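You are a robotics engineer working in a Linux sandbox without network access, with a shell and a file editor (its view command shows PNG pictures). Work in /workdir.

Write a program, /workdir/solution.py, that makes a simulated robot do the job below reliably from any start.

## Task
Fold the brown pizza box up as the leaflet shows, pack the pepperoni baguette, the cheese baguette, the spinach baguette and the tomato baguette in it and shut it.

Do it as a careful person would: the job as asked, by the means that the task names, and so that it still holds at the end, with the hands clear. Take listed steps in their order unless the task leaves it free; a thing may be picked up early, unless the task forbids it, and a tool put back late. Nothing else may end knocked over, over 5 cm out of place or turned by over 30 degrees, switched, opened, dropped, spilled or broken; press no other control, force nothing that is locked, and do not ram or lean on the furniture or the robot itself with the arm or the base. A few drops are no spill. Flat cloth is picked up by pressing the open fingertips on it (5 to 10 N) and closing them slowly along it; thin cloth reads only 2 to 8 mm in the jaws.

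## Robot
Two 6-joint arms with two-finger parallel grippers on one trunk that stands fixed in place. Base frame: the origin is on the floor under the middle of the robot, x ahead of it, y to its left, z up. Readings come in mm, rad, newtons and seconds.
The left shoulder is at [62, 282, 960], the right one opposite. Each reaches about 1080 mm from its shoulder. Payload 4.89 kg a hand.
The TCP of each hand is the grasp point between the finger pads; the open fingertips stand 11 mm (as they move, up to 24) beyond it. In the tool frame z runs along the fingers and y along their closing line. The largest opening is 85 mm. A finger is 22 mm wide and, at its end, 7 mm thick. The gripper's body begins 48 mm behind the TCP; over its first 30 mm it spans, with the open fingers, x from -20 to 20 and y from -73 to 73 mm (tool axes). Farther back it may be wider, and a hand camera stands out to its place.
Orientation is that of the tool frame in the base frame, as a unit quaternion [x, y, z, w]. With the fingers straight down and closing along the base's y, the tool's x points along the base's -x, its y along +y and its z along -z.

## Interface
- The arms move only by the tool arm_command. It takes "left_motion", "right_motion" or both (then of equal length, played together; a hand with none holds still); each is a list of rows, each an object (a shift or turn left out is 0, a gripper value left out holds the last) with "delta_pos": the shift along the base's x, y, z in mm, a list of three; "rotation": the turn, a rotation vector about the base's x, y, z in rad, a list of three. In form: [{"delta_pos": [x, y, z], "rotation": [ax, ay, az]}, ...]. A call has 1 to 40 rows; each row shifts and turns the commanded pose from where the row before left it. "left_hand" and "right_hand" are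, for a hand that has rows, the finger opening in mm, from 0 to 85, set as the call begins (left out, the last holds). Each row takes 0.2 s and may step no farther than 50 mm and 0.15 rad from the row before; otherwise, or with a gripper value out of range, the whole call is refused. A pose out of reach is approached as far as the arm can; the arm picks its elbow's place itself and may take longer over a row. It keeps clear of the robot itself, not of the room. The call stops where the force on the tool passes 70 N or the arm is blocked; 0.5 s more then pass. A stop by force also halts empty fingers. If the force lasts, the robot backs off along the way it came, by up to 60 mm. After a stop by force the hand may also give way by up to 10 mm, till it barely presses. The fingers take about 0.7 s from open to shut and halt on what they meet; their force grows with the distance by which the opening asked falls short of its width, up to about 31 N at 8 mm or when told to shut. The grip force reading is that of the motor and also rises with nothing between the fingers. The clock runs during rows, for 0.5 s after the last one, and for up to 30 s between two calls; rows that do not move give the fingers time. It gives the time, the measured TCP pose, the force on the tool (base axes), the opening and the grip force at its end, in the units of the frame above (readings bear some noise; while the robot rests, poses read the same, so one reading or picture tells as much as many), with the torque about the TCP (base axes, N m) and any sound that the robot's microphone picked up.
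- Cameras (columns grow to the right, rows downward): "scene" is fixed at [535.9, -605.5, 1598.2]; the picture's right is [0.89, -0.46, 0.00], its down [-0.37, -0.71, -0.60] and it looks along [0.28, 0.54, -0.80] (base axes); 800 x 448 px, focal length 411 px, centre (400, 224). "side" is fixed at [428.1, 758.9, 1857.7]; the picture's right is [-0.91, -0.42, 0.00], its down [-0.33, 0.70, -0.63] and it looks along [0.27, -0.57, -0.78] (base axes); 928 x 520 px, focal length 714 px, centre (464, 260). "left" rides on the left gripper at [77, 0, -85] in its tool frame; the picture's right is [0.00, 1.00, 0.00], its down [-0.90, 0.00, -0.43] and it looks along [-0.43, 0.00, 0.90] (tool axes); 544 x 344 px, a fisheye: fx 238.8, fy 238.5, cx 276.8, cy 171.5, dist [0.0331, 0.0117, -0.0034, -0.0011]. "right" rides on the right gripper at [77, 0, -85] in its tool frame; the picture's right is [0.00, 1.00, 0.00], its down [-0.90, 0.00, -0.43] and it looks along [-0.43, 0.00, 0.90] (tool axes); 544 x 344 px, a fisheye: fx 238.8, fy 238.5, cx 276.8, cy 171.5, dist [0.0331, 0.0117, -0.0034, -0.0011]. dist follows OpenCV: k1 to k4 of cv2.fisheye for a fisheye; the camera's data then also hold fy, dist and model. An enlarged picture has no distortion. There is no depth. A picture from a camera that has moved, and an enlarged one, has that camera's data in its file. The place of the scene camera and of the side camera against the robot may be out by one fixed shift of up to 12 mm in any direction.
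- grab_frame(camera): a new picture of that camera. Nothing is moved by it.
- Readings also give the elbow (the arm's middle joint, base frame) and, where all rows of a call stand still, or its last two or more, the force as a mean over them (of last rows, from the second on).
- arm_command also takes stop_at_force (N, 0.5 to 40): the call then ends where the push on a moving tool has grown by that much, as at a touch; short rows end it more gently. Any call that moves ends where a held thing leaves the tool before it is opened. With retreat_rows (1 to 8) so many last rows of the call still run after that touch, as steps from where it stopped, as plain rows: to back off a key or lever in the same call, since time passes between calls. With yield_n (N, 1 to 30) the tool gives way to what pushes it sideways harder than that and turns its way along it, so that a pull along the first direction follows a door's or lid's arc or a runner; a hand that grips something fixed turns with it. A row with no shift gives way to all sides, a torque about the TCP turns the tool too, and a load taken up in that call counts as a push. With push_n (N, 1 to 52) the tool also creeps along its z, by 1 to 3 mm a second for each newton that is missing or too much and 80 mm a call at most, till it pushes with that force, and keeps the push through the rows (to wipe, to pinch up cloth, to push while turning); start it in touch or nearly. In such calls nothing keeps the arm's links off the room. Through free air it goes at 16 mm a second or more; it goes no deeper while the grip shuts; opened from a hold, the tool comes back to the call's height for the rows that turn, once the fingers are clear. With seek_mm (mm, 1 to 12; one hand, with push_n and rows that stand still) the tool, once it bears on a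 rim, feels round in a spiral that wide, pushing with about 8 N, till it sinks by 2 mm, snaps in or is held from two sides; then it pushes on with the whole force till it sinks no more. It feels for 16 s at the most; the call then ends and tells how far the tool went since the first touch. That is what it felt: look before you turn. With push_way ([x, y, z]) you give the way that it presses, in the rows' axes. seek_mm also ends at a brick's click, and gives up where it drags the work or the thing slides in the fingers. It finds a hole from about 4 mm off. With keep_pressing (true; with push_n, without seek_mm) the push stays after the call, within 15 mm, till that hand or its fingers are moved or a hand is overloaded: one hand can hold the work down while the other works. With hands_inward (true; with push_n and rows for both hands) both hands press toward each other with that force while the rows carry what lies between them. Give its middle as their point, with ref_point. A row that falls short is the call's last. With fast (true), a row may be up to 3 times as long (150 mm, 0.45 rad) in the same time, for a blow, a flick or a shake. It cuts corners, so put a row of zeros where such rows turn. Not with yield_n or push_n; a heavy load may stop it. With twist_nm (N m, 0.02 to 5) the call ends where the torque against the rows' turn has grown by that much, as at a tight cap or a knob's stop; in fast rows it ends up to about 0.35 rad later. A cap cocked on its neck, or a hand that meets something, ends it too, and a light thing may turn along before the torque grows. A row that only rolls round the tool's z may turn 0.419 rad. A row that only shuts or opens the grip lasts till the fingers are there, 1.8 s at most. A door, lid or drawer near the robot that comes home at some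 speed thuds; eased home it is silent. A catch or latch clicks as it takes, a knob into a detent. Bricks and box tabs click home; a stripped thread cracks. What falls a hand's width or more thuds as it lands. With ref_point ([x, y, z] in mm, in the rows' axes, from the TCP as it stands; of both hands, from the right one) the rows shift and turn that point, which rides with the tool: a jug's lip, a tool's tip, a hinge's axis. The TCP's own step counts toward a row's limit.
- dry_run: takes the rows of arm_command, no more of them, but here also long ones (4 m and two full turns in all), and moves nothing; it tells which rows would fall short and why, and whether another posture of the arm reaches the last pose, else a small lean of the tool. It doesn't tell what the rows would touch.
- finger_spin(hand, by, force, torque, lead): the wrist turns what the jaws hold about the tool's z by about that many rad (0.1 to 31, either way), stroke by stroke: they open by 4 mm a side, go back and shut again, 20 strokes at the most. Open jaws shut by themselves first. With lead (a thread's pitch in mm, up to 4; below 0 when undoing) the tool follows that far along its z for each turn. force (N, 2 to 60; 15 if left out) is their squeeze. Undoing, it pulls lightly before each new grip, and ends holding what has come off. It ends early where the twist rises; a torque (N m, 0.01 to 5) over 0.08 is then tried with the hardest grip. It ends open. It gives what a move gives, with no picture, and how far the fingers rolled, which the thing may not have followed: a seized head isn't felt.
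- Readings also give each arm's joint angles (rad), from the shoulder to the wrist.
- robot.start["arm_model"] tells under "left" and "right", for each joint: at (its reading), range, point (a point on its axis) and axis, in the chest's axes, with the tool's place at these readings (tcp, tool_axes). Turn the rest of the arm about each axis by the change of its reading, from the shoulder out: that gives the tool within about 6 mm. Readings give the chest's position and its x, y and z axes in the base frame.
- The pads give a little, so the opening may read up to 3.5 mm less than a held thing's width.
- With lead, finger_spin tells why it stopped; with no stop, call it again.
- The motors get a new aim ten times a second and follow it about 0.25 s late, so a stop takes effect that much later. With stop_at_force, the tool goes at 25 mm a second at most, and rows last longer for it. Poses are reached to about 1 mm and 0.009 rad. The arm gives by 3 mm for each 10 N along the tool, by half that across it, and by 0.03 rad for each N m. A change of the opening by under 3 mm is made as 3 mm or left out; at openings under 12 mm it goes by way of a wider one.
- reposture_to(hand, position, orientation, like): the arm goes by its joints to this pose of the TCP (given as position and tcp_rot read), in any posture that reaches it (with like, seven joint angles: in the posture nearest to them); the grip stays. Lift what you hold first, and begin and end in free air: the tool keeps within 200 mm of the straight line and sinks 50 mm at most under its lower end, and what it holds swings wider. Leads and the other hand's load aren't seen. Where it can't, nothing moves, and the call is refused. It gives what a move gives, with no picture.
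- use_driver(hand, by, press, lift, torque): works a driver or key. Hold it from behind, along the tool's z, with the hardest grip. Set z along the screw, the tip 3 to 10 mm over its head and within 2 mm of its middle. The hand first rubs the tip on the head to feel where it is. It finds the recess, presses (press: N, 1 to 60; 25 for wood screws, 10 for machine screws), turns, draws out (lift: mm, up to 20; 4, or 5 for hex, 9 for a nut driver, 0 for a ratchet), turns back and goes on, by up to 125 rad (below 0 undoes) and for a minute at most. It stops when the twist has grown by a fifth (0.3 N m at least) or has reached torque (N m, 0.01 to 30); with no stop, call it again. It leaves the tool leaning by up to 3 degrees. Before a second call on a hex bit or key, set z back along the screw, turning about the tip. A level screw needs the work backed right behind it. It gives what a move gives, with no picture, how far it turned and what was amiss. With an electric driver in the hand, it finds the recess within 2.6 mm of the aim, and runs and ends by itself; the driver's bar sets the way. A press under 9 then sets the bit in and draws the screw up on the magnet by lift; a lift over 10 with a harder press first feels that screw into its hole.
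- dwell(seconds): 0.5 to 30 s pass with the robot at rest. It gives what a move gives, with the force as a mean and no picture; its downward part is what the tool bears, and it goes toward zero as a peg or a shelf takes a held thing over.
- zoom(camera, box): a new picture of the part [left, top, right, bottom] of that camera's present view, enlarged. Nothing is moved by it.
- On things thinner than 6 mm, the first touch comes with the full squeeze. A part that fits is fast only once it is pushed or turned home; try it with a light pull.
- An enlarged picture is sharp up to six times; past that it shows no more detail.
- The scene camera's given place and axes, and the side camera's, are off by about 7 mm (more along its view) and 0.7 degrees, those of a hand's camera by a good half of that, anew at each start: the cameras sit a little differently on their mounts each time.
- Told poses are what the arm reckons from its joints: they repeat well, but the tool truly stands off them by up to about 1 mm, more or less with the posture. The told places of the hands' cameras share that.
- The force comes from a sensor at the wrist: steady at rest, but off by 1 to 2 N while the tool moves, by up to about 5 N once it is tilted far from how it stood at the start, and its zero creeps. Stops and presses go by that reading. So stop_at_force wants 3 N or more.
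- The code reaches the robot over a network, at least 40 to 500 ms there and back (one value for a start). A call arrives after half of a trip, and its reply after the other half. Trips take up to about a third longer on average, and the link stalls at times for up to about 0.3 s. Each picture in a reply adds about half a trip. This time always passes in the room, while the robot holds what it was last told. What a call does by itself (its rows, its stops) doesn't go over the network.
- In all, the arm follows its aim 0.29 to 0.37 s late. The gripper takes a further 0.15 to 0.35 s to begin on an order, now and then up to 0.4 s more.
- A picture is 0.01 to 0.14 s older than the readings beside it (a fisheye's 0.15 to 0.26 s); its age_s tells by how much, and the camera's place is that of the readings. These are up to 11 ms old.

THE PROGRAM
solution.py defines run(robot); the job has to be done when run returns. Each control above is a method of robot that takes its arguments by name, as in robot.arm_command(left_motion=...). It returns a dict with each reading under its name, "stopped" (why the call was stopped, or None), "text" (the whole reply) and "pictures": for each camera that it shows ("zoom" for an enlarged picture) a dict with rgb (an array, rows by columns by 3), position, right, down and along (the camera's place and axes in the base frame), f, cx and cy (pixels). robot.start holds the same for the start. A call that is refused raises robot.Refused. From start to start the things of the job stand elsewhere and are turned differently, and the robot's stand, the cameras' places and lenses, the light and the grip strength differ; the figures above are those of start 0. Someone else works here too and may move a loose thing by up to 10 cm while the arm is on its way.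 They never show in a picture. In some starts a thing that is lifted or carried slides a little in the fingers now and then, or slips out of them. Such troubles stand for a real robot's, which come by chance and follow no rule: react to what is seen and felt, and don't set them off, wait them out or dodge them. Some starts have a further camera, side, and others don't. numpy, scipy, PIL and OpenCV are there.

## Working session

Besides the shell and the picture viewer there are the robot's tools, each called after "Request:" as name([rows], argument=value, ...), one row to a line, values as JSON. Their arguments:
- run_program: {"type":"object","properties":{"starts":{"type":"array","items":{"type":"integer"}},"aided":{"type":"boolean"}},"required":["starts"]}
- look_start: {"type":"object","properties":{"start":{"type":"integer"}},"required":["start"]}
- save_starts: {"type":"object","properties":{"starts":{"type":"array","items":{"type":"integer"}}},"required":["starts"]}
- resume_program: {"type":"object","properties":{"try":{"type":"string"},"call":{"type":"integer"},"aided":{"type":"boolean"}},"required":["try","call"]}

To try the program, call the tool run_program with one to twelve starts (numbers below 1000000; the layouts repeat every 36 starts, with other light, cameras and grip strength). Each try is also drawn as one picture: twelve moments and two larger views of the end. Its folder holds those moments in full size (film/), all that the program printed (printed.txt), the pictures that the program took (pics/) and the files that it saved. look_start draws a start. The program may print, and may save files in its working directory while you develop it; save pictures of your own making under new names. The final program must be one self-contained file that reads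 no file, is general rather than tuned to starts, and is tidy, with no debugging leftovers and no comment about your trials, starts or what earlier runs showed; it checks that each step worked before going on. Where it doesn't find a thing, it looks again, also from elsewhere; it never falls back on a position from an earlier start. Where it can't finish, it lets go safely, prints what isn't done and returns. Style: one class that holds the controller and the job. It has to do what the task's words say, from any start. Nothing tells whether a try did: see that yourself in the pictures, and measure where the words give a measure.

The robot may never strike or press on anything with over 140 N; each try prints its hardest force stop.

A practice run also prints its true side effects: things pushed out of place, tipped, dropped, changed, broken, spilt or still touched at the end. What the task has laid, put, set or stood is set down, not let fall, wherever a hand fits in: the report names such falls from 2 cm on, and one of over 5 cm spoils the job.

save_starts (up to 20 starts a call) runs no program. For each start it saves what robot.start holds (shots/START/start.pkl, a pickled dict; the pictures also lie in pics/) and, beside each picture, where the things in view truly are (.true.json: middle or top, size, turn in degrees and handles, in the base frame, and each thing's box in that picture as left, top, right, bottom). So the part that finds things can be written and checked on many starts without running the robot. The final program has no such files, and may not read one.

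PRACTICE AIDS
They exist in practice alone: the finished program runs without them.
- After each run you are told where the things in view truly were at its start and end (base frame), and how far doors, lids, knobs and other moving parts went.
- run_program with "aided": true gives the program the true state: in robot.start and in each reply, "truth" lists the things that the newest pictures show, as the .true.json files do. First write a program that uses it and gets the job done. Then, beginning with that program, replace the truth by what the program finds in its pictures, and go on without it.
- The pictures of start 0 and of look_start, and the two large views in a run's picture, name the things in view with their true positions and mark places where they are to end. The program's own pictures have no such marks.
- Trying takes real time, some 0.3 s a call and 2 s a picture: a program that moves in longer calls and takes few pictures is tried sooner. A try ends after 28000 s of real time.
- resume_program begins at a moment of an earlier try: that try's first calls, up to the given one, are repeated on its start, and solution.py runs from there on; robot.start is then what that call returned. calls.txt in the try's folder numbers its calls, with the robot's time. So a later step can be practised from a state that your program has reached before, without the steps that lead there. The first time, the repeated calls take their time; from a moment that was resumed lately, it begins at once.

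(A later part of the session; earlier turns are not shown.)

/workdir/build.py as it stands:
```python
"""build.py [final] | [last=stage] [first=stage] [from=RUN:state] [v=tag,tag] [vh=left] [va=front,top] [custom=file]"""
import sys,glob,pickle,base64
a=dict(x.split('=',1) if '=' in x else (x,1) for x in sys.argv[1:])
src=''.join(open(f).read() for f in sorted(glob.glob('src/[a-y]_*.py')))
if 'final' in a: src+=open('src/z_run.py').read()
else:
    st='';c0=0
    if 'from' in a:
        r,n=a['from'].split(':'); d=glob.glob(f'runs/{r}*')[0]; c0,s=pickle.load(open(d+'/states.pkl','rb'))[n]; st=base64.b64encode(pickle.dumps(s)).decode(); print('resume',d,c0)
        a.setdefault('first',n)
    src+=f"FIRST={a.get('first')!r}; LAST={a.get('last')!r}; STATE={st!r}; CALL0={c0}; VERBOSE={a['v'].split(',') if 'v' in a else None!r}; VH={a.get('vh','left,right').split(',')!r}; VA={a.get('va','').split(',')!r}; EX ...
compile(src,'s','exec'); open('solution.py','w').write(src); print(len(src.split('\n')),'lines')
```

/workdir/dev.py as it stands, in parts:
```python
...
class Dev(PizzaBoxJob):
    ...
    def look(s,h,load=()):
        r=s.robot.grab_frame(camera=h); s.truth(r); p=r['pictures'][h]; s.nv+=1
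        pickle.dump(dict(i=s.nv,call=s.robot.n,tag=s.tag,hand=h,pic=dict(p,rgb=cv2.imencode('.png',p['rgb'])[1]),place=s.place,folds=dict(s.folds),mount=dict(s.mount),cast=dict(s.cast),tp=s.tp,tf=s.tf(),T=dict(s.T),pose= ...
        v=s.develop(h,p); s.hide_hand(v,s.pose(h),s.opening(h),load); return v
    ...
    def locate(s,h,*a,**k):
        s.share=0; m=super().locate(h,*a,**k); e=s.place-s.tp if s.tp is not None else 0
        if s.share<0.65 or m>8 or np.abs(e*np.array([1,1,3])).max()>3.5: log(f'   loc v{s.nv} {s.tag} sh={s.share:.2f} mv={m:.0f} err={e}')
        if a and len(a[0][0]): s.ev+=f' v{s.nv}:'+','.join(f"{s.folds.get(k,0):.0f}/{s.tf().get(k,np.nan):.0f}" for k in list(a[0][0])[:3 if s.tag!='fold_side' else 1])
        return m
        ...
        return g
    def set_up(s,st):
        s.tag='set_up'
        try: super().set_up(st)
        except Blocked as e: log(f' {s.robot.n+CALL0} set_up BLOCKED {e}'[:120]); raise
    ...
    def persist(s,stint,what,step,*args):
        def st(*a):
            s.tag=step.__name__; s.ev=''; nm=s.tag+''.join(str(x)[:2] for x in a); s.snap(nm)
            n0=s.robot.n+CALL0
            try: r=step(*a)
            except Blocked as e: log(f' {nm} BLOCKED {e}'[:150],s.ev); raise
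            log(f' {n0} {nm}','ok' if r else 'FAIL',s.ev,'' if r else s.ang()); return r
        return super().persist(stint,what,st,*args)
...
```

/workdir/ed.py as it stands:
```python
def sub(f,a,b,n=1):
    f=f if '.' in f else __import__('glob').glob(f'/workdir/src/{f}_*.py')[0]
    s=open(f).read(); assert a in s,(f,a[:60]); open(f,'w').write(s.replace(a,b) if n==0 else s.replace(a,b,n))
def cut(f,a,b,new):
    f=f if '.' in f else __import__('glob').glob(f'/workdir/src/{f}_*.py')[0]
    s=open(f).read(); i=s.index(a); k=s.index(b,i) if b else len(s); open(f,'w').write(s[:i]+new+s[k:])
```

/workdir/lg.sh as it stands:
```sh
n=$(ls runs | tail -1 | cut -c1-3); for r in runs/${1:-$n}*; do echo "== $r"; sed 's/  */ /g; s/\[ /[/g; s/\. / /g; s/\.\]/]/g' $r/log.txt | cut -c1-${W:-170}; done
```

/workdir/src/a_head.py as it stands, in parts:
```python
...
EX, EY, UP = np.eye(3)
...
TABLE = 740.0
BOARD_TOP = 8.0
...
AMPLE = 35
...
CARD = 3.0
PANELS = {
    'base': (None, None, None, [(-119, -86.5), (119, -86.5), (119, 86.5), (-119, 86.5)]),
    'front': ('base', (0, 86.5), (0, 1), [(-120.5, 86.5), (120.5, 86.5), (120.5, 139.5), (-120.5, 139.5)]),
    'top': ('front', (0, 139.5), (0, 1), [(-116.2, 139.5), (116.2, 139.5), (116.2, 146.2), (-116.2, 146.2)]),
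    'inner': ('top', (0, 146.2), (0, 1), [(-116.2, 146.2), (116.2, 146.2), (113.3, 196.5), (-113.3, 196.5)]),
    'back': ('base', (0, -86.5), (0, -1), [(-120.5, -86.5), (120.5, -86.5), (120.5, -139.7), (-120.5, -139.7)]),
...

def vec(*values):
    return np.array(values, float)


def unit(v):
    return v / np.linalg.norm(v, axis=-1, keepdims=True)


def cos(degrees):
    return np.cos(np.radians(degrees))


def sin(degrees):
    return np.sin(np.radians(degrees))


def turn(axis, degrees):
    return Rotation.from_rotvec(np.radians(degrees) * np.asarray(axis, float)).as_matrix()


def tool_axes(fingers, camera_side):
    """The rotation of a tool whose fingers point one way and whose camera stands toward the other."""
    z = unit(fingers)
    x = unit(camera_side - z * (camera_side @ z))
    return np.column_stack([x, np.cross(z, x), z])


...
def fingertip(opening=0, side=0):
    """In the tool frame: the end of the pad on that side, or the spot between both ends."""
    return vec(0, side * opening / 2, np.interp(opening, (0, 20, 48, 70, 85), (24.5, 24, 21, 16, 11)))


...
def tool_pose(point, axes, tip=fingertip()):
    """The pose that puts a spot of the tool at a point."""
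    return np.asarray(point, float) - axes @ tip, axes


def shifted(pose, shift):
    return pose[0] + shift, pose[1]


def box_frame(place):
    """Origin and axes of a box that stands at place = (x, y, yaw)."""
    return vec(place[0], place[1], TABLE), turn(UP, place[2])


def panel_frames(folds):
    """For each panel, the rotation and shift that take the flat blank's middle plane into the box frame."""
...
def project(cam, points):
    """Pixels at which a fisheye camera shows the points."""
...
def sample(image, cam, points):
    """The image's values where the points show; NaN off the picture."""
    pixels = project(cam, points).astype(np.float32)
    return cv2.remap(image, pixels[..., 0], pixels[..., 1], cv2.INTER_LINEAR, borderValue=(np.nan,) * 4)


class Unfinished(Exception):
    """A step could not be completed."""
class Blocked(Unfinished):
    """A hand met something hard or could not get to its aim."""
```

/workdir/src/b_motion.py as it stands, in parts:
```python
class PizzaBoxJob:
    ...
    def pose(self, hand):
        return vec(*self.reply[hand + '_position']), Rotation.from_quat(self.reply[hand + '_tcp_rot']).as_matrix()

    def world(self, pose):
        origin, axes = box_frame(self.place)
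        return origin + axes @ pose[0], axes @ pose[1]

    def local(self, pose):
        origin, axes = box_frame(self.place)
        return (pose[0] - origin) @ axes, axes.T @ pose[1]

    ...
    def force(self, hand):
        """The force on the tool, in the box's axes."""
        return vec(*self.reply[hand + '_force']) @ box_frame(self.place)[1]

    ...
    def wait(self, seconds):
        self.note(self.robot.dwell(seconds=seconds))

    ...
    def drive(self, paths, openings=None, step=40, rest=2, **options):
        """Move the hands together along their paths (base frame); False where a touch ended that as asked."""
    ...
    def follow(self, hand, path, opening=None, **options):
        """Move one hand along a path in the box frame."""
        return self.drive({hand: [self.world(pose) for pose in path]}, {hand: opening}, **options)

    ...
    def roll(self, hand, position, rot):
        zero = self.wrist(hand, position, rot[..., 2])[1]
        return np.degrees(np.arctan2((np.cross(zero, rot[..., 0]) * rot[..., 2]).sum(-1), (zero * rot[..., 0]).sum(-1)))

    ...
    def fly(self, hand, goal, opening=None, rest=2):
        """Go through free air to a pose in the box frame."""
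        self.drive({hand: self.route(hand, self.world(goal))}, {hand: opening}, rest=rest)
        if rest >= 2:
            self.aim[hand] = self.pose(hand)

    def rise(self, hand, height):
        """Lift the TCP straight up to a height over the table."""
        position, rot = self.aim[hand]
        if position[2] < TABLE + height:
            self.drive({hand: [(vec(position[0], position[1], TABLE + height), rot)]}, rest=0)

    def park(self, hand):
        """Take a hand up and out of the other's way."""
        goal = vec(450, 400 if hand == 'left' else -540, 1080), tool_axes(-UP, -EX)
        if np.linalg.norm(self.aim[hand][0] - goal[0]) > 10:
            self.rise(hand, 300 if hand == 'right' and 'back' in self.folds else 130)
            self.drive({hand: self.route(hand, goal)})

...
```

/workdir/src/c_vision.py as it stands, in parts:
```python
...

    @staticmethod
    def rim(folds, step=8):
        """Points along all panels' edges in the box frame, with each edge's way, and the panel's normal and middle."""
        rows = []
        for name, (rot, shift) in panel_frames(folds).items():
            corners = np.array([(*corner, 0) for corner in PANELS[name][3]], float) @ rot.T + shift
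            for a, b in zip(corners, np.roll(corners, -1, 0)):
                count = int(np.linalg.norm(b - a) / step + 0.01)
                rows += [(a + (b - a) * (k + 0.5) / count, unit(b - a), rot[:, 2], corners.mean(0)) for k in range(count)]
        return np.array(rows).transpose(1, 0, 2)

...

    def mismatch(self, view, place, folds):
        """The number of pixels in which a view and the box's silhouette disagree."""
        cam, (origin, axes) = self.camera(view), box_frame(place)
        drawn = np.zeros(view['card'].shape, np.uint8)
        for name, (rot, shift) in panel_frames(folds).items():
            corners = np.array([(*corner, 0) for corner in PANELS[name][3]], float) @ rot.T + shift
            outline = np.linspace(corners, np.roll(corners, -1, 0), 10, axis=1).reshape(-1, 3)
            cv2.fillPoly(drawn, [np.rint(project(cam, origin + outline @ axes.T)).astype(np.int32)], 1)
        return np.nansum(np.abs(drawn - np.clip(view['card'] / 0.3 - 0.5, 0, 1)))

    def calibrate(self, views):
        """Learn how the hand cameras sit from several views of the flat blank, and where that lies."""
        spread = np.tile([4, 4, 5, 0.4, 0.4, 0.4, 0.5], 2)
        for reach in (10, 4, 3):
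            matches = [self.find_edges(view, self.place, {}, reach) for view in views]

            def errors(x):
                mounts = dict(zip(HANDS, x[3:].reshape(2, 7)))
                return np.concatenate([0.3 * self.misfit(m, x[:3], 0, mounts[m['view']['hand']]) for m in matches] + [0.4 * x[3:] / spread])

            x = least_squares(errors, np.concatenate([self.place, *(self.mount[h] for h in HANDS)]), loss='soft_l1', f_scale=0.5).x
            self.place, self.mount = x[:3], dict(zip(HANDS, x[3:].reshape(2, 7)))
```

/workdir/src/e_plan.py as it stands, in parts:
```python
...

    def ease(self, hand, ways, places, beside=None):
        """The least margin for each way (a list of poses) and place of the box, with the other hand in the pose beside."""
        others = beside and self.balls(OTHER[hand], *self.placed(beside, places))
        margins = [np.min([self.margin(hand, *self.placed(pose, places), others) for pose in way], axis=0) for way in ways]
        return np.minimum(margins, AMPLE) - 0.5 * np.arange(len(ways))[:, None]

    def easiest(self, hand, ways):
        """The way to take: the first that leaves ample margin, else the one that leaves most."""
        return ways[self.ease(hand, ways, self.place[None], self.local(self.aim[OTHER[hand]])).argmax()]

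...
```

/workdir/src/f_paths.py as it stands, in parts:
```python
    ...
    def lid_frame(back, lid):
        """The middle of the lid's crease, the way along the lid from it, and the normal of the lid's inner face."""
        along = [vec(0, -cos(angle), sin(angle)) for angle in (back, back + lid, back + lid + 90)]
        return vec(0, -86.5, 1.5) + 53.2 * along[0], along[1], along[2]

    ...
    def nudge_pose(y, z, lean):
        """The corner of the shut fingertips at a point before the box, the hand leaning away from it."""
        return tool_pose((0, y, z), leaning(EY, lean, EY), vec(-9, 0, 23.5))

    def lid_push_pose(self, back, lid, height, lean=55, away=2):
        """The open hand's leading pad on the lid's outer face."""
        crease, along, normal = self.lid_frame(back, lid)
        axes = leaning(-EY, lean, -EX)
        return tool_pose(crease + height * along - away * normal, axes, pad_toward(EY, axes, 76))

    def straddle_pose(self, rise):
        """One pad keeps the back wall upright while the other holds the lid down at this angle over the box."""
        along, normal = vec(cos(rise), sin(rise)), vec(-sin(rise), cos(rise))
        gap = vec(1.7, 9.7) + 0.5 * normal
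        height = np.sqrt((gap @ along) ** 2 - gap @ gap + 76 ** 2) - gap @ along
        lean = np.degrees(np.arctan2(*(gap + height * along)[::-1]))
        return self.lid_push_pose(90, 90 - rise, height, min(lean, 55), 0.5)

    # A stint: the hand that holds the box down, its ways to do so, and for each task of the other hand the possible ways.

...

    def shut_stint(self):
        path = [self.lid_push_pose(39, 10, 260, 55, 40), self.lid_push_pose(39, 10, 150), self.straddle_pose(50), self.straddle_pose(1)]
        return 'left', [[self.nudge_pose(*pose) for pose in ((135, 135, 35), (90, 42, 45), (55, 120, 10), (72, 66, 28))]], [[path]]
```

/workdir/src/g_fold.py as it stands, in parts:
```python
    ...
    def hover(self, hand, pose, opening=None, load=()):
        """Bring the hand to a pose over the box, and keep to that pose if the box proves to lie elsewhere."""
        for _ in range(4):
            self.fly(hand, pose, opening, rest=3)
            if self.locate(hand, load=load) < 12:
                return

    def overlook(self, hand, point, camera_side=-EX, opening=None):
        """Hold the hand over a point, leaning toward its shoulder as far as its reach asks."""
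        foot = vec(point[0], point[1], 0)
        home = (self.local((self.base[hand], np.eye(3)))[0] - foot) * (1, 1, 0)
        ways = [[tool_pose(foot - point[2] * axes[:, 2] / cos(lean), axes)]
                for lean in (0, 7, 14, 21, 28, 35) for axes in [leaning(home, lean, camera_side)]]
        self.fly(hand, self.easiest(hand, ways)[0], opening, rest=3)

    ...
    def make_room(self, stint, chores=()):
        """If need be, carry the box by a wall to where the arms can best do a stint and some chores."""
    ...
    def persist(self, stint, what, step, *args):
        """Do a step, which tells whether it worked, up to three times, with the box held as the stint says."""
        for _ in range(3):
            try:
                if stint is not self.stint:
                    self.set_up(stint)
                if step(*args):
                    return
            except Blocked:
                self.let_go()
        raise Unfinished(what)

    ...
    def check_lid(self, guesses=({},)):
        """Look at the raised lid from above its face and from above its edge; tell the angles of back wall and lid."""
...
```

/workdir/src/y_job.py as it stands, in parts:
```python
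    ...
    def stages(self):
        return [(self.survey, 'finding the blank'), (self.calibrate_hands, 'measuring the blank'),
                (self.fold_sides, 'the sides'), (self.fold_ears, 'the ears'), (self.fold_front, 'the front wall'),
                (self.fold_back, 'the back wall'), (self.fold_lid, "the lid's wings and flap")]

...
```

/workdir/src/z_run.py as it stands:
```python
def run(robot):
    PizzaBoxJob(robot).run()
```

```bash
cd /workdir && python - <<'E'
from ed import *
sub('a',"\n\n\ndef vec(",'''
SHUT = {'back': 88, 'lid': 92, 'flap': 87}

# Each baguette, where across the box it is set down, and where it is then pushed to.
PACKING = (('pepperoni', -55, -82), ('cheese', 55, 82), ('spinach', -8, -35), ('tomato', 24, 24))
# Grips on a baguette, for ever longer reach: how far from its middle, the leans along and across it, and a skew.
GRIPS = ((0, 0, 0, 0), (15, 15, 0, 0), (20, 25, 0, 0), (20, 20, 10, 0), (28, 30, 10, 0), (30, 35, 10, 15), (30, 35, 10, 28))


def vec(''')
cut('c',"    def mismatch(self","    def calibrate",'''    def covered(self, view, place, folds):
        """The pixels of a view that the box covers."""
        cam, (origin, axes) = self.camera(view), box_frame(place)
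        drawn = np.zeros(view['card'].shape, np.uint8)
        for name, (rot, shift) in panel_frames(folds).items():
            corners = np.array([(*corner, 0) for corner in PANELS[name][3]], float) @ rot.T + shift
            outline = np.linspace(corners, np.roll(corners, -1, 0), 10, axis=1).reshape(-1, 3)
            cv2.fillPoly(drawn, [np.rint(project(cam, origin + outline @ axes.T)).astype(np.int32)], 1)
        return drawn

    def mismatch(self, view, place, folds):
        """The number of pixels in which a view and the box's silhouette disagree."""
        return np.nansum(np.abs(self.covered(view, place, folds) - np.clip(view['card'] / 0.3 - 0.5, 0, 1)))

''')
open('src/d_scene.py','a').write('''    def food(self, view):
        """How much each pixel looks like a baguette: warm on the table or the board, unlike card in the box."""
        log = view['log']
        food, redness = np.clip((log[..., :2].max(2) - log[..., 2]) / 0.12 - 0.8, 0, 1), log[..., 0] - log[..., 1]
        box = self.covered(view, self.place, self.folds)
        food[cv2.dilate(box, np.ones((9, 9))) > 0] = 0
        inside = (cv2.erode(box, np.ones((7, 7))) > 0) & ~view['hidden']
        if inside.any():
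            off = redness[inside] - np.median(redness[inside])
            food[inside] = np.clip(np.maximum(-off - 0.04, off - 0.15) / 0.05, 0, 1)
        food[view['hidden']] = 0
        return food

    def find_baguettes(self, view, around, span):
        """The level baguettes about a point, at its height: the middle, the way along, and a score for each topping."""
        ticks, steps = np.arange(-span, span + 1, 2.0), np.arange(-80, 81, 2.0)
        grid = around + ticks[:, None, None] * EX + ticks[:, None] * EY
        food = np.nan_to_num(sample(self.food(view), self.camera(view), grid))
        ways, scores = [vec(cos(angle), sin(angle), 0) for angle in range(0, 180, 3)], []
        for way in ways:
            along, across = np.abs(steps[:, None] * way[0] + steps * way[1]), np.abs(steps[:, None] * way[1] - steps * way[0])
            outside = np.hypot(np.maximum(along - 46, 0), np.maximum(across - 4, 0)) - 19
            body, ring = np.clip(-outside / 2, 0, 1), np.clip(np.minimum(outside, 10 - outside) / 2, 0, 1)
            scores.append(cv2.filter2D(food, -1, body / body.sum() - ring / ring.sum(), borderType=cv2.BORDER_CONSTANT))
        score, turns, found = np.max(scores, axis=0), np.argmax(scores, axis=0), []
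        score[grid @ self.edge[0] < self.edge[1]] = 0
        while score.max() > 0.42:
            best = np.unravel_index(score.argmax(), score.shape)
            middle, way = grid[best], ways[turns[best]]
            score[(np.abs((grid - middle) @ way) < 100) & (np.abs((grid - middle) @ np.cross(UP, way)) < 38)] = 0
            top = sample(view['log'], self.camera(view), middle + 6 * UP + np.arange(-56, 57, 2.0)[:, None, None] * way
                         + np.arange(-14, 15, 2.0)[:, None] * np.cross(UP, way))
            redness = np.nan_to_num(top[..., 0] - top[..., 1])
            red, green = (redness > 0.3).astype(np.float32), (redness < -0.08).mean()
            found.append((middle, way, {'pepperoni': cv2.blur(red, (6, 6)).max() - red.mean(), 'cheese': -red.mean() - green,
                                        'spinach': green, 'tomato': red.mean()}))
        return found

''')
sub('d',"    def food(self","\n    def food(self") if not open('src/d_scene.py').read().count('\n\n    def food') else None
sub('f',"    # A stint:",'''    @staticmethod
    def grip_pose(middle, way, grip, side, camera):
        """The fingers round a baguette whose underside has this middle, leaning to one end and to one side."""
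        offset, along, across, skew = grip
        lengthwise = turn(UP, side * skew) @ way
        back = unit(UP + np.tan(np.radians(along)) * lengthwise + side * np.tan(np.radians(across)) * np.cross(UP, lengthwise))
        point = middle + offset * way + (5 + 8 * sin(along) + 24 * sin(across)) * UP
        return tool_pose(point, tool_axes(-back, camera * lengthwise), fingertip(46))

    # A stint:''')
sub('f',"    def shut_stint",'''    def packing_ways(self):
        return [[self.grip_pose(vec(x, -5, z), EY, GRIPS[0], 1, camera) for x in (-55, 55) for z in (3, 100)] for camera in (1, -1)]

    def shut_stint''')
sub('f',"self.lid_push_pose(39, 10, 260, 55, 40), self.lid_push_pose(39, 10, 150), self.straddle_pose(50)","self.lid_push_pose(39, 15, 240, 55, 50), self.lid_push_pose(39, 15, 150, 55, 30), self.straddle_pose(50)")
sub('y',"""(self.fold_lid, "the lid's wings and flap")]""","""(self.fold_lid, "the lid's wings and flap"),
                (self.pack, 'packing the baguettes'), (self.shut, 'shutting the box')]""")
sub('g',"                if stint is not self.stint:","                if stint is not None and stint is not self.stint:")
sub('g',"up to three times, with the box held as the stint says.","up to three times, with the box held down if there is a stint.")
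E
cat > src/h_pack.py <<'E'
    # ------------------------------------------------------------------ packing

    def seek(self, kind):
        """Find the baguette with this topping among those that are still to be packed."""
        board, best = self.local((self.board.mean(0), np.eye(3)))[0], []
        for spot, height in ((board, 200), (board, 300), (board / 2, 300), (0 * board, 200)):
            self.overlook('left', (*spot[:2], height), -EX, 85)
            view = self.look('left')
            found = self.find_baguettes(view, self.world((vec(*spot[:2], BOARD_TOP + 12), np.eye(3)))[0], 330)
            found = [one for one in found if not self.is_packed(one[0])]
            best = max(best, found, key=len)
            if len(best) >= len(PACKING) - len(self.packed):
                break
        if not best:
            raise Unfinished(f'the {kind} baguette was not found')
        return max(best, key=lambda one: one[2][kind])[:2]

    def is_packed(self, middle):
        x, y, _ = self.local((middle, np.eye(3)))[0]
        return abs(y) < 40 and any(abs(x - place) < 25 for place in self.packed)

    def choose_grip(self, middle, way, slot):
        """The easiest grip on a baguette (base frame): the poses for taking it and for setting it down, and the opening."""
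        on_board = cv2.pointPolygonTest(self.board[:, :2].astype(np.float32), tuple(middle[:2]), True) > -10
        middle, axes = self.local((vec(*middle[:2], TABLE + BOARD_TOP * on_board), np.eye(3)))
        ways = []
        for grip, end, side, camera in itertools.product(GRIPS, (1, -1), (1, -1), (-1, 1)):
            take = self.grip_pose(middle, end * axes @ way, grip, side, camera)
            put = self.grip_pose(vec(slot, -5, CARD + 1), EY, (*grip[:3], 0), side, camera)
            if side == 1 or grip[2]:
                ways.append([take, put, shifted(take, 75 * UP), shifted(put, 75 * UP)])
        take, put, *_ = ways[self.ease('left', ways, self.place[None], ample=12, cost=0.2).argmax()]
        return take, put, min(62 + 50 * abs(take[1][:, 1] @ axes @ way), 85)

    def take(self, kind, slot):
        """Grip a baguette and lift it; tell the pose for setting it down and its corners in the tool frame, or None."""
        middle, way = self.seek(kind)
        for _ in range(4):
            take, put, opening = self.choose_grip(middle, way, slot)
            self.fly('left', shifted(take, 75 * UP), 85, rest=3)
            found = [one for one in self.find_baguettes(self.look('left'), middle, 190) if not self.is_packed(one[0])]
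            if not found:
                return None
            seen, (middle, way, _) = middle, max(found, key=lambda one: one[2][kind] + 2 * (np.linalg.norm(one[0] - middle) < 25))
            if np.linalg.norm(middle - seen) < 12:
                break
        again = self.choose_grip(middle, way, slot)
        if np.abs(again[0][1] - take[1]).max() > 0.15:
            self.fly('left', shifted(again[0], 75 * UP))
        take, put, opening = again
        self.follow('left', [shifted(take, 26 * UP)], opening, rest=0)
        if not self.follow('left', [take], stop_at_force=6) or not 36 < self.grip('left', 0) < 54:
            self.grip('left', opening)
            self.follow('left', [shifted(take, 75 * UP)])
            return None
        self.follow('left', [shifted(take, 68 * UP)], step=20, rest=3)
        return put if self.opening('left') > 36 else None

    def pack_one(self, kind, slot, place):
        """Set a baguette down in the box, and push it aside to leave room for the fingers that bring the next."""
        put = self.take(kind, slot)
        if put is None:
            return False
        middle = (vec(slot, -5, CARD + 1) - put[0]) @ put[1]
        self.hover('left', shifted(put, 72 * UP), load=[middle + corner @ put[1] for corner in
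                                                        map(np.array, itertools.product((-27, 27), (-72, 72), (0, 24)))])
        if self.opening('left') < 36:
            return False
        self.follow('left', [put], stop_at_force=8)
        height = self.local(self.pose('left'))[0][2] - put[0][2]
        if height > 12:
            raise Blocked(f'the {kind} baguette does not go down into the box')
        self.grip('left', self.opening('left') + 7)
        self.follow('left', [shifted(put, 75 * UP)], step=20, rest=0)
        if place != slot:
            out, axes = np.sign(place - slot), self.easiest('left', self.packing_ways())[0][1]
            start, end = slot - 41 * out, place - 34.5 * out
            self.fly('left', tool_pose((start, -5, 75), axes), 0)
            if self.follow('left', [tool_pose((start, -5, 7), axes)], stop_at_force=6):
                self.follow('left', [tool_pose((end, -5, 7), axes)], step=5)
            self.follow('left', [tool_pose((end - 6 * out, -5, z), axes) for z in (9, 90)], rest=0)
        self.overlook('left', (0, -25, 130), EY, 85)
        self.locate('left')
        view = self.look('left')
        grid = vec(place, -5, 21) + np.arange(-50, 51, 2.0)[:, None, None] * EY + np.arange(-14, 15, 2.0)[:, None] * EX
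        origin, axes = box_frame(self.place)
        self.seen = np.nanmean(sample(self.food(view), self.camera(view), origin + grid @ axes.T))
        if self.seen > 0.3:
            self.packed.append(place)
        return place in self.packed

    def pack(self):
        self.stint = None
        self.rise('left', 130)
        self.park('right')
        self.make_room(self.shut_stint(), [('left', self.packing_ways())])
        for kind, slot, place in PACKING:
            self.persist(None, f'the {kind} baguette is not in the box', self.pack_one, kind, slot, place)

    # ------------------------------------------------------------------ shutting

    def tuck_pose(self, rise, flap, away=1.7):
        """The shut fingertips on the flap's outer face, with the lid at this angle over the box."""
        crease, along, _ = self.lid_frame(90, 90 - rise)
        _, out, normal = self.lid_frame(90, 90 - rise + flap)
        _, y, z = crease + 163.3 * along + 32 * out - away * normal
        return self.nudge_pose(y + 2, z, 28)

    def lower_lid(self):
        """The right hand brings the lid down, with the left one first as a stop and then tucking the flap in."""
        def together(left, right):
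            self.drive({'left': map(self.world, left), 'right': map(self.world, right)})

        self.fly('left', self.nudge_pose(135, 135, 35), 0)
        back, lid = self.check_lid()
        self.follow('left', [self.nudge_pose(*pose) for pose in ((130, 120, 45), (100, 42, 45), (90, 42, 45))])
        self.fly('right', self.lid_push_pose(back, lid, 240, 55, 50), 76, rest=0)
        self.follow('right', [self.lid_push_pose(back, lid, 150, 55, 30)], rest=0)
        self.follow('right', [self.lid_push_pose(*angles, 150) for angles in np.linspace((back, lid), (72, max(lid, 18)), 9)])
        self.follow('right', [self.lid_push_pose(angle, max(lid, 20), height) for angle, height in ((78, 110), (84, 80), (90, 70))], step=15)
        self.follow('right', [self.straddle_pose(rise) for rise in np.linspace(min(65, 85 - lid), 21, 18)])
        self.follow('left', [self.nudge_pose(135, 60, 45), self.nudge_pose(135, 135, 35), self.tuck_pose(22, 54, 14)])
        self.follow('left', [self.tuck_pose(22, flap) for flap in np.linspace(54, 112, 9)])
        together([self.nudge_pose(72, z, 28) for z in np.linspace(82, 66, 7)], [self.straddle_pose(rise) for rise in np.linspace(18, 8, 7)])
        self.follow('left', [self.nudge_pose(*pose) for pose in ((100, 80, 28), (100, 120, 20), (55, 120, 10))])
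        together([self.nudge_pose(55, z, 10) for z in np.linspace(85, 58, 7)], [self.straddle_pose(rise) for rise in np.linspace(8, 1, 7)])
        self.wait(6)
        pressed = self.force('left')[2]
        self.follow('right', [self.lid_push_pose(90, 90, 55, 10, 30), self.lid_push_pose(90, 90, -60, 20, 200)], rest=0)
        self.follow('left', [self.nudge_pose(55, 170, 10)], rest=0)
        self.park('right')
        self.overlook('left', (0, -20, 200), EY, 85)
        self.locate('left', [SHUT, {'back': 88, 'lid': 85, 'flap': 25}, {'back': 80, 'lid': 70, 'flap': 60}, {'back': 55, 'lid': 55, 'flap': 60}])
        return pressed < 12 and self.folds['back'] + self.folds['lid'] > 174 and self.folds['flap'] > 60

    def shut(self):
        """Step 8 of the leaflet."""
        self.persist(None, 'the lid is not shut', self.lower_lid)
        self.park('left')

E
python - <<'E'
from ed import *
sub('e',"def ease(self, hand, ways, places, beside=None):","def ease(self, hand, ways, places, beside=None, ample=AMPLE, cost=0.5):")
sub('e',"np.minimum(margins, AMPLE) - 0.5 * np.arange(len(ways))[:, None]","np.minimum(margins, ample) - cost * np.arange(len(ways))[:, None]")
sub('dev.py',"    def set_up(s,st):","""    def bag(s):
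        o,B=box_frame(s.tp if s.tp is not None else s.place); r=[]
        for k,t in s.T.items():
            if k.endswith('baguette'):
                p=(np.array(t['centre'])-o)@B
                if np.abs(p[:2]).max()<140: r.append(f"{k[:3]}{p.round()} {(t['yaw']-s.place[2])%180-90:.0f}"+(f" tilt{t['tilt']:.0f}" if t.get('tilt',0)>2 else ''))
        return ' '.join(r)
    def choose_grip(s,m,w,slot):
        r=super().choose_grip(m,w,slot); B={k:t for k,t in s.T.items() if k.endswith('baguette')}
        s.gv=f" lean={np.degrees(np.arccos(-r[0][1][2,2])):.0f} o={r[2]:.0f} m={s.ease('left',[list(r[:2])],s.place[None]).max():.0f}"
        if B:
            k=min(B,key=lambda k:np.linalg.norm(B[k]['centre'][:2]-m[:2])); e=m-B[k]['centre']
            s.gv+=f" {k[:3]} e={e@w:.0f},{e@np.cross(UP,w):.0f},{(np.degrees(np.arctan2(w[1],w[0]))-B[k]['yaw']+90)%180-90:.0f}"
        return r
    def pack_one(s,*a):
        s.seen=-1; s.gv=''
        try: return super().pack_one(*a)
        finally: s.ev+=s.gv+f' seen={s.seen:.2f} '+s.bag()
    def set_up(s,st):""")
sub('dev.py',"nm=s.tag+''.join(str(x)[:2] for x in a)","nm=s.tag+''.join(str(x)[:2] for x in a[:1 if s.tag=='pack_one' else 3])")
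E
python build.py
```

```text
1436 lines
```

Request:
run_program(starts=[27,34], aided=true)

```text
start 27: the program ran to its end; ended at 434 s after 163 calls; force stops 1, the hardest at 70 N; side effects: none; picture: runs/062_start27/film.png
truly, at the start (base frame, mm): brown pizza box middle [818.0, -234.0, 741.0], turned -167.0 degrees; pepperoni baguette middle [643.0, 242.0, 757.0], turned -178.0 degrees; brown pizza box inside top [818.0, -236.0, 743.0], turned -167.0 degrees; cheese baguette middle [643.0, 162.0, 757.0], turned 177.0 degrees; spinach baguette middle [643.0, 82.0, 757.0], turned -179.0 degrees; tomato baguette middle [642.0, 2.0, 757.0], turned 179.0 degrees; baguette board middle [643.0, 122.0, 744.0], turned 180.0 degrees; brown pizza box right back ear middle [701.0, -376.0, 741.0], turned to 0.0 degrees (shut 90.0, open 0.0); brown pizza box right side middle [676.0, -266.0, 741.0], turned to 0.0 degrees (shut 90.0, open 0.0); brown pizza box right lid wing middle [736.0, -483.0, 741.0], turned to 0.0 degrees (shut 90.0, open 0.0); brown pizza box back wall middle [843.0, -345.0, 741.0], turned to -0.0 degrees (shut 90.0, open 0.0); brown pizza box right front ear middle [651.0, -157.0, 741.0], turned to -0.0 degrees (shut 90.0, open 0.0); brown pizza box lid middle [867.0, -450.0, 741.0], turned to -0.0 degrees (shut 90.0, open 0.0); brown pizza box front wall middle [793.0, -124.0, 741.0], turned to -0.0 degrees (shut 90.0, open 0.0); brown pizza box wall top middle [787.0, -95.0, 741.0], turned to -0.0 degrees (shut 90.0, open 0.0); brown pizza box inner wall middle [780.0, -66.0, 741.0], turned to -0.0 degrees (shut 90.0, open 0.0)
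truly, at the end (base frame, mm): brown pizza box middle [722.0, -271.0, 742.0], turned -139.0 degrees; pepperoni baguette middle [642.0, 244.0, 757.0], turned -179.0 degrees; brown pizza box inside top [724.0, -272.0, 743.0], turned -139.0 degrees; cheese baguette middle [641.0, 164.0, 757.0], turned 176.0 degrees; spinach baguette middle [640.0, 84.0, 757.0], turned -180.0 degrees; tomato baguette middle [638.0, 4.0, 757.0], turned 178.0 degrees; brown pizza box right front ear middle [553.0, -270.0, 768.0], turned to -12.8 degrees (shut 90.0, open 0.0); brown pizza box left back ear middle [860.0, -279.0, 773.0], turned to 62.7 degrees (shut 90.0, open 0.0); brown pizza box back wall middle [797.0, -356.0, 742.0], turned to 0.0 degrees (shut 90.0, open 0.0); brown pizza box right back ear middle [711.0, -397.0, 769.0], turned to 80.8 degrees (shut 90.0, open 0.0); brown pizza box left side middle [816.0, -189.0, 768.0], turned to 78.8 degrees (shut 90.0, open 0.0); brown pizza box right side middle [632.0, -350.0, 768.0], turned to 87.1 degrees (shut 90.0, open 0.0); brown pizza box wall top middle [628.0, -163.0, 742.0], turned to -0.0 degrees (shut 90.0, open 0.0); brown pizza box inner wall middle [609.0, -141.0, 742.0], turned to -0.0 degrees (shut 90.0, open 0.0); brown pizza box front wall middle [648.0, -186.0, 742.0], turned to 0.0 degrees (shut 90.0, open 0.0); brown pizza box lid middle [868.0, -438.0, 742.0], turned to -0.0 degrees (shut 90.0, open 0.0)
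truly, parts that move: brown pizza box right back ear turns from 90 (shut) to 0 (open) degrees: 0 at the start, -27.9 to 136 on the way, 80.8 at the end; brown pizza box right side turns from 90 (shut) to 0 (open) degrees: 0 at the start, 0 to 146.7 on the way, 87.1 at the end; brown pizza box right lid wing turns from 90 (shut) to 0 (open) degrees: 0 at the start, 0 to 0 on the way, -0 at the end; brown pizza box back wall turns from 90 (shut) to 0 (open) degrees: -0 at the start, -0.1 to -0 on the way, 0 at the end; brown pizza box right front ear turns from 90 (shut) to 0 (open) degrees: -0 at the start, -27.9 to 0.1 on the way, -12.8 at the end; brown pizza box lid turns from 90 (shut) to 0 (open) degrees: -0 at the start, -0 to 0.1 on the way, -0 at the end; brown pizza box front wall turns from 90 (shut) to 0 (open) degrees: -0 at the start, -0 to 0.1 on the way, 0 at the end; brown pizza box wall top turns from 90 (shut) to 0 (open) degrees: -0 at the start, -0 to -0 on the way, -0 at the end
Stopped: an ear is not folded in. Not done: the ears, the front wall, the back wall, the lid's wings and flap, packing the baguettes, shutting the box.

start 34: the program ran to its end; ended at 493 s after 209 calls; force stops 1, the hardest at 70 N; side effects: none; picture: runs/062_start34/film.png
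truly, at the start (base frame, mm): brown pizza box middle [806.0, -251.0, 741.0], turned 179.0 degrees; pepperoni baguette middle [1076.0, 172.0, 757.0], turned 113.0 degrees; brown pizza box inside top [806.0, -253.0, 743.0], turned 179.0 degrees; cheese baguette middle [1002.0, 143.0, 757.0], turned 108.0 degrees; spinach baguette middle [927.0, 115.0, 757.0], turned 112.0 degrees; tomato baguette middle [852.0, 87.0, 757.0], turned 110.0 degrees; brown pizza box right side middle [661.0, -249.0, 741.0], turned to 0.0 degrees (shut 90.0, open 0.0); brown pizza box right front ear middle [663.0, -136.0, 741.0], turned to -0.0 degrees (shut 90.0, open 0.0); brown pizza box right back ear middle [659.0, -361.0, 741.0], turned to 0.0 degrees (shut 90.0, open 0.0); brown pizza box front wall middle [808.0, -138.0, 741.0], turned to -0.0 degrees (shut 90.0, open 0.0); brown pizza box wall top middle [809.0, -108.0, 741.0], turned to -0.0 degrees (shut 90.0, open 0.0); brown pizza box right lid wing middle [667.0, -474.0, 741.0], turned to 0.0 degrees (shut 90.0, open 0.0)
truly, at the end (base frame, mm): brown pizza box middle [693.0, -146.0, 741.0], turned -167.0 degrees; pepperoni baguette middle [1076.0, 172.0, 757.0], turned 113.0 degrees; brown pizza box inside top [694.0, -147.0, 743.0], turned -167.0 degrees; cheese baguette middle [1002.0, 143.0, 757.0], turned 108.0 degrees; spinach baguette middle [927.0, 115.0, 757.0], turned 112.0 degrees; tomato baguette middle [852.0, 87.0, 757.0], turned 110.0 degrees; brown pizza box wall top middle [675.0, -64.0, 795.0], turned to 78.2 degrees (shut 90.0, open 0.0); brown pizza box right side middle [577.0, -173.0, 768.0], turned to 88.5 degrees (shut 90.0, open 0.0); brown pizza box inner wall middle [675.0, -68.0, 770.0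], turned to 100.9 degrees (shut 90.0, open 0.0); brown pizza box right front ear middle [587.0, -85.0, 769.0], turned to 89.9 degrees (shut 90.0, open 0.0); brown pizza box front wall middle [674.0, -61.0, 768.0], turned to 89.6 degrees (shut 90.0, open 0.0); brown pizza box right back ear middle [625.0, -252.0, 769.0], turned to 80.0 degrees (shut 90.0, open 0.0); brown pizza box left front ear middle [763.0, -44.0, 769.0], turned to 89.9 degrees (shut 90.0, open 0.0); brown pizza box back wall middle [719.0, -255.0, 748.0], turned to 13.9 degrees (shut 90.0, open 0.0); brown pizza box left side middle [810.0, -118.0, 768.0], turned to 88.5 degrees (shut 90.0, open 0.0); brown pizza box left back ear middle [802.0, -212.0, 769.0], turned to 78.4 degrees (shut 90.0, open 0.0)
truly, parts that move: brown pizza box right side turns from 90 (shut) to 0 (open) degrees: 0 at the start, 0 to 145.8 on the way, 88.5 at the end; brown pizza box right front ear turns from 90 (shut) to 0 (open) degrees: -0 at the start, -26.7 to 137.9 on the way, 89.9 at the end; brown pizza box right back ear turns from 90 (shut) to 0 (open) degrees: 0 at the start, -26.6 to 136.6 on the way, 80 at the end; brown pizza box front wall turns from 90 (shut) to 0 (open) degrees: -0 at the start, -0 to 90.4 on the way, 89.6 at the end; brown pizza box wall top turns from 90 (shut) to 0 (open) degrees: -0 at the start, -0 to 98.5 on the way, 78.2 at the end; brown pizza box right lid wing turns from 90 (shut) to 0 (open) degrees: 0 at the start, 0 to 0 on the way, 0 at the end; brown pizza box inner wall turns from 90 (shut) to 0 (open) degrees: -0 at the start, -1.5 to 109.9 on the way, 100.9 at the end; brown pizza box back wall turns from 90 (shut) to 0 (open) degrees: -0 at the start, -0 to 49.6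 on the way, 13.9 at the end
Stopped: the box was lost from sight. Not done: the back wall, the lid's wings and flap, packing the baguettes, shutting the box.
```

```bash
cd /workdir; W=220 sh lg.sh
```

```text
== runs/062_start27
0 survey done t=16 [815.4 -233.1 11.3] err [-2.6 1.3 -1.5] 
12 calibrate_hands done t=54 [817.4 -234.5 12.5] err [-0.6 -0.1 -0.3] 
 31 fold_side-1 ok edge[3.8 0 -0 ] pre=4.6 v17:88/87 
 plan [820.5 -234.7 13 ]->[745.5 -259.7 13 ] v=110 m=35 [] 0.4s
 66 fold_side1 ok edge[0.4 0 -0 ] pre=5.2 v22:88/86 
26 fold_sides done t=209 [744.6 -261.3 12.7] err [-0.4 -0.7 -0.1] s-=87 s+=86 e-+=-13 e++=-9 e--=-13 e+-=-9
 81 fold_earri1-1 ok v24:80/78 
 90 fold_earri-1-1 FAIL v26:55/80 s-=84 s+=84 e-+=-13 e++=-9 e--=80 e+-=78
 99 fold_earri-1-1 ok v28:80/81 
 plan [743.2 -262.2 12.8]->[718.2 -262.2 33.8] v=89 m=27 [] 0.4s
 plan [717.4 -264.7 33.1]->[717.4 -264.7 40.1] v=86 m=25 [] 0.8s
 plan [714.1 -267.7 40.3]->[714.1 -267.7 40.3] v=82 m=21 [] 0.3s
 136 fold_ear left (row 20: the arm would meet the other arm; short by 31.0 mm and 0.0 rad) m [10, 10]
 fold_earle-11 BLOCKED the left hand fell short of its aim 
 147 fold_ear left (row 19: the arm would meet the other arm; short by 3.0 mm and 0.0 rad) m [8, 8]
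 fold_earle-11 BLOCKED the left hand fell short of its aim 
 149 stopped in row 1 (right hand): the force on the tool passed its limit at 70 N (the reading
 plan [720.4 -265.4 40.6]->[720.4 -265.4 40.6] v=88 m=22 [] 0.3s
 157 fold_ear left (row 19: the arm would meet the other arm; short by 4.0 mm and 0.0 rad) m [7, 7]
 fold_earle-11 BLOCKED the left hand fell short of its aim 
end 163 s-=87 s+=79 e-+=-13 e++=-9 e--=81 e+-=63
== runs/062_start34
0 survey done t=13 [811.3 -250.3 -0.8] err [5.1 1 0.3] 
12 calibrate_hands done t=48 [806 -251.7 -1.5] err [-0.2 -0.5 -0.5] 
 31 fold_side-1 ok edge[3.3 0 0.5] pre=4.0 v17:87/86 
 plan [810 -251.7 -0.8]->[735 -251.7 -0.8] v=152 m=35 [] 1.4s
 66 fold_side1 ok edge[-0.4 0 0.6] pre=4.5 v22:88/86 
26 fold_sides done t=192 [733.6 -251.4 -1.2] err [0 0.8 -0.7] s-=86 s+=86 e-+=-12 e++=-12 e--=-12 e+-=-12
 81 fold_earri1-1 ok v24:80/79 
 90 fold_earri-1-1 ok v26:80/80 
 plan [733.4 -253 -1 ]->[708.4 -228 13 ] v=125 m=34 [] 0.7s
 loc v29 set_up sh=1.00 mv=5 err=[-1.3 3.7 -0.6]
 loc v30 fold_ear sh=1.00 mv=7 err=[-3.9 -2 -0.8]
 117 fold_earle-11 ok v31:80/81 
 126 fold_earle11 ok v33:80/77 
81 fold_ears done t=333 [706 -229.5 11.8] err [-3 -0.3 -0.8] s-=83 s+=84 e-+=81 e++=77 e--=80 e+-=78
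 135 raise_front ok edge[0 -0.6 0.9] pre=4.5 v35:42/44,48/43 
 174 heard: click, click
 150 lock_front ok 
135 fold_front done t=420 [709.1 -231.4 12.1] err [-1.9 -0.6 -0.6] s-=89 s+=90 e-+=90 e++=90 e--=80 e+-=78 front=90 top=80 inner=99
 196 stopped in row 12 (left hand): the force on the tool passed its limit at 70 N (the reading
 raise_lid BLOCKED stopped in row 12 (left hand): the force on the tool passed its limit at 70 N (the readings are from after the stop); the commanded edge[0 -0.7 0.6] pre=3.7
end 209 s-=88 s+=88 e-+=90 e++=90 e--=80 e+-=78 front=90 top=78 inner=101 back=14 lid=13
```

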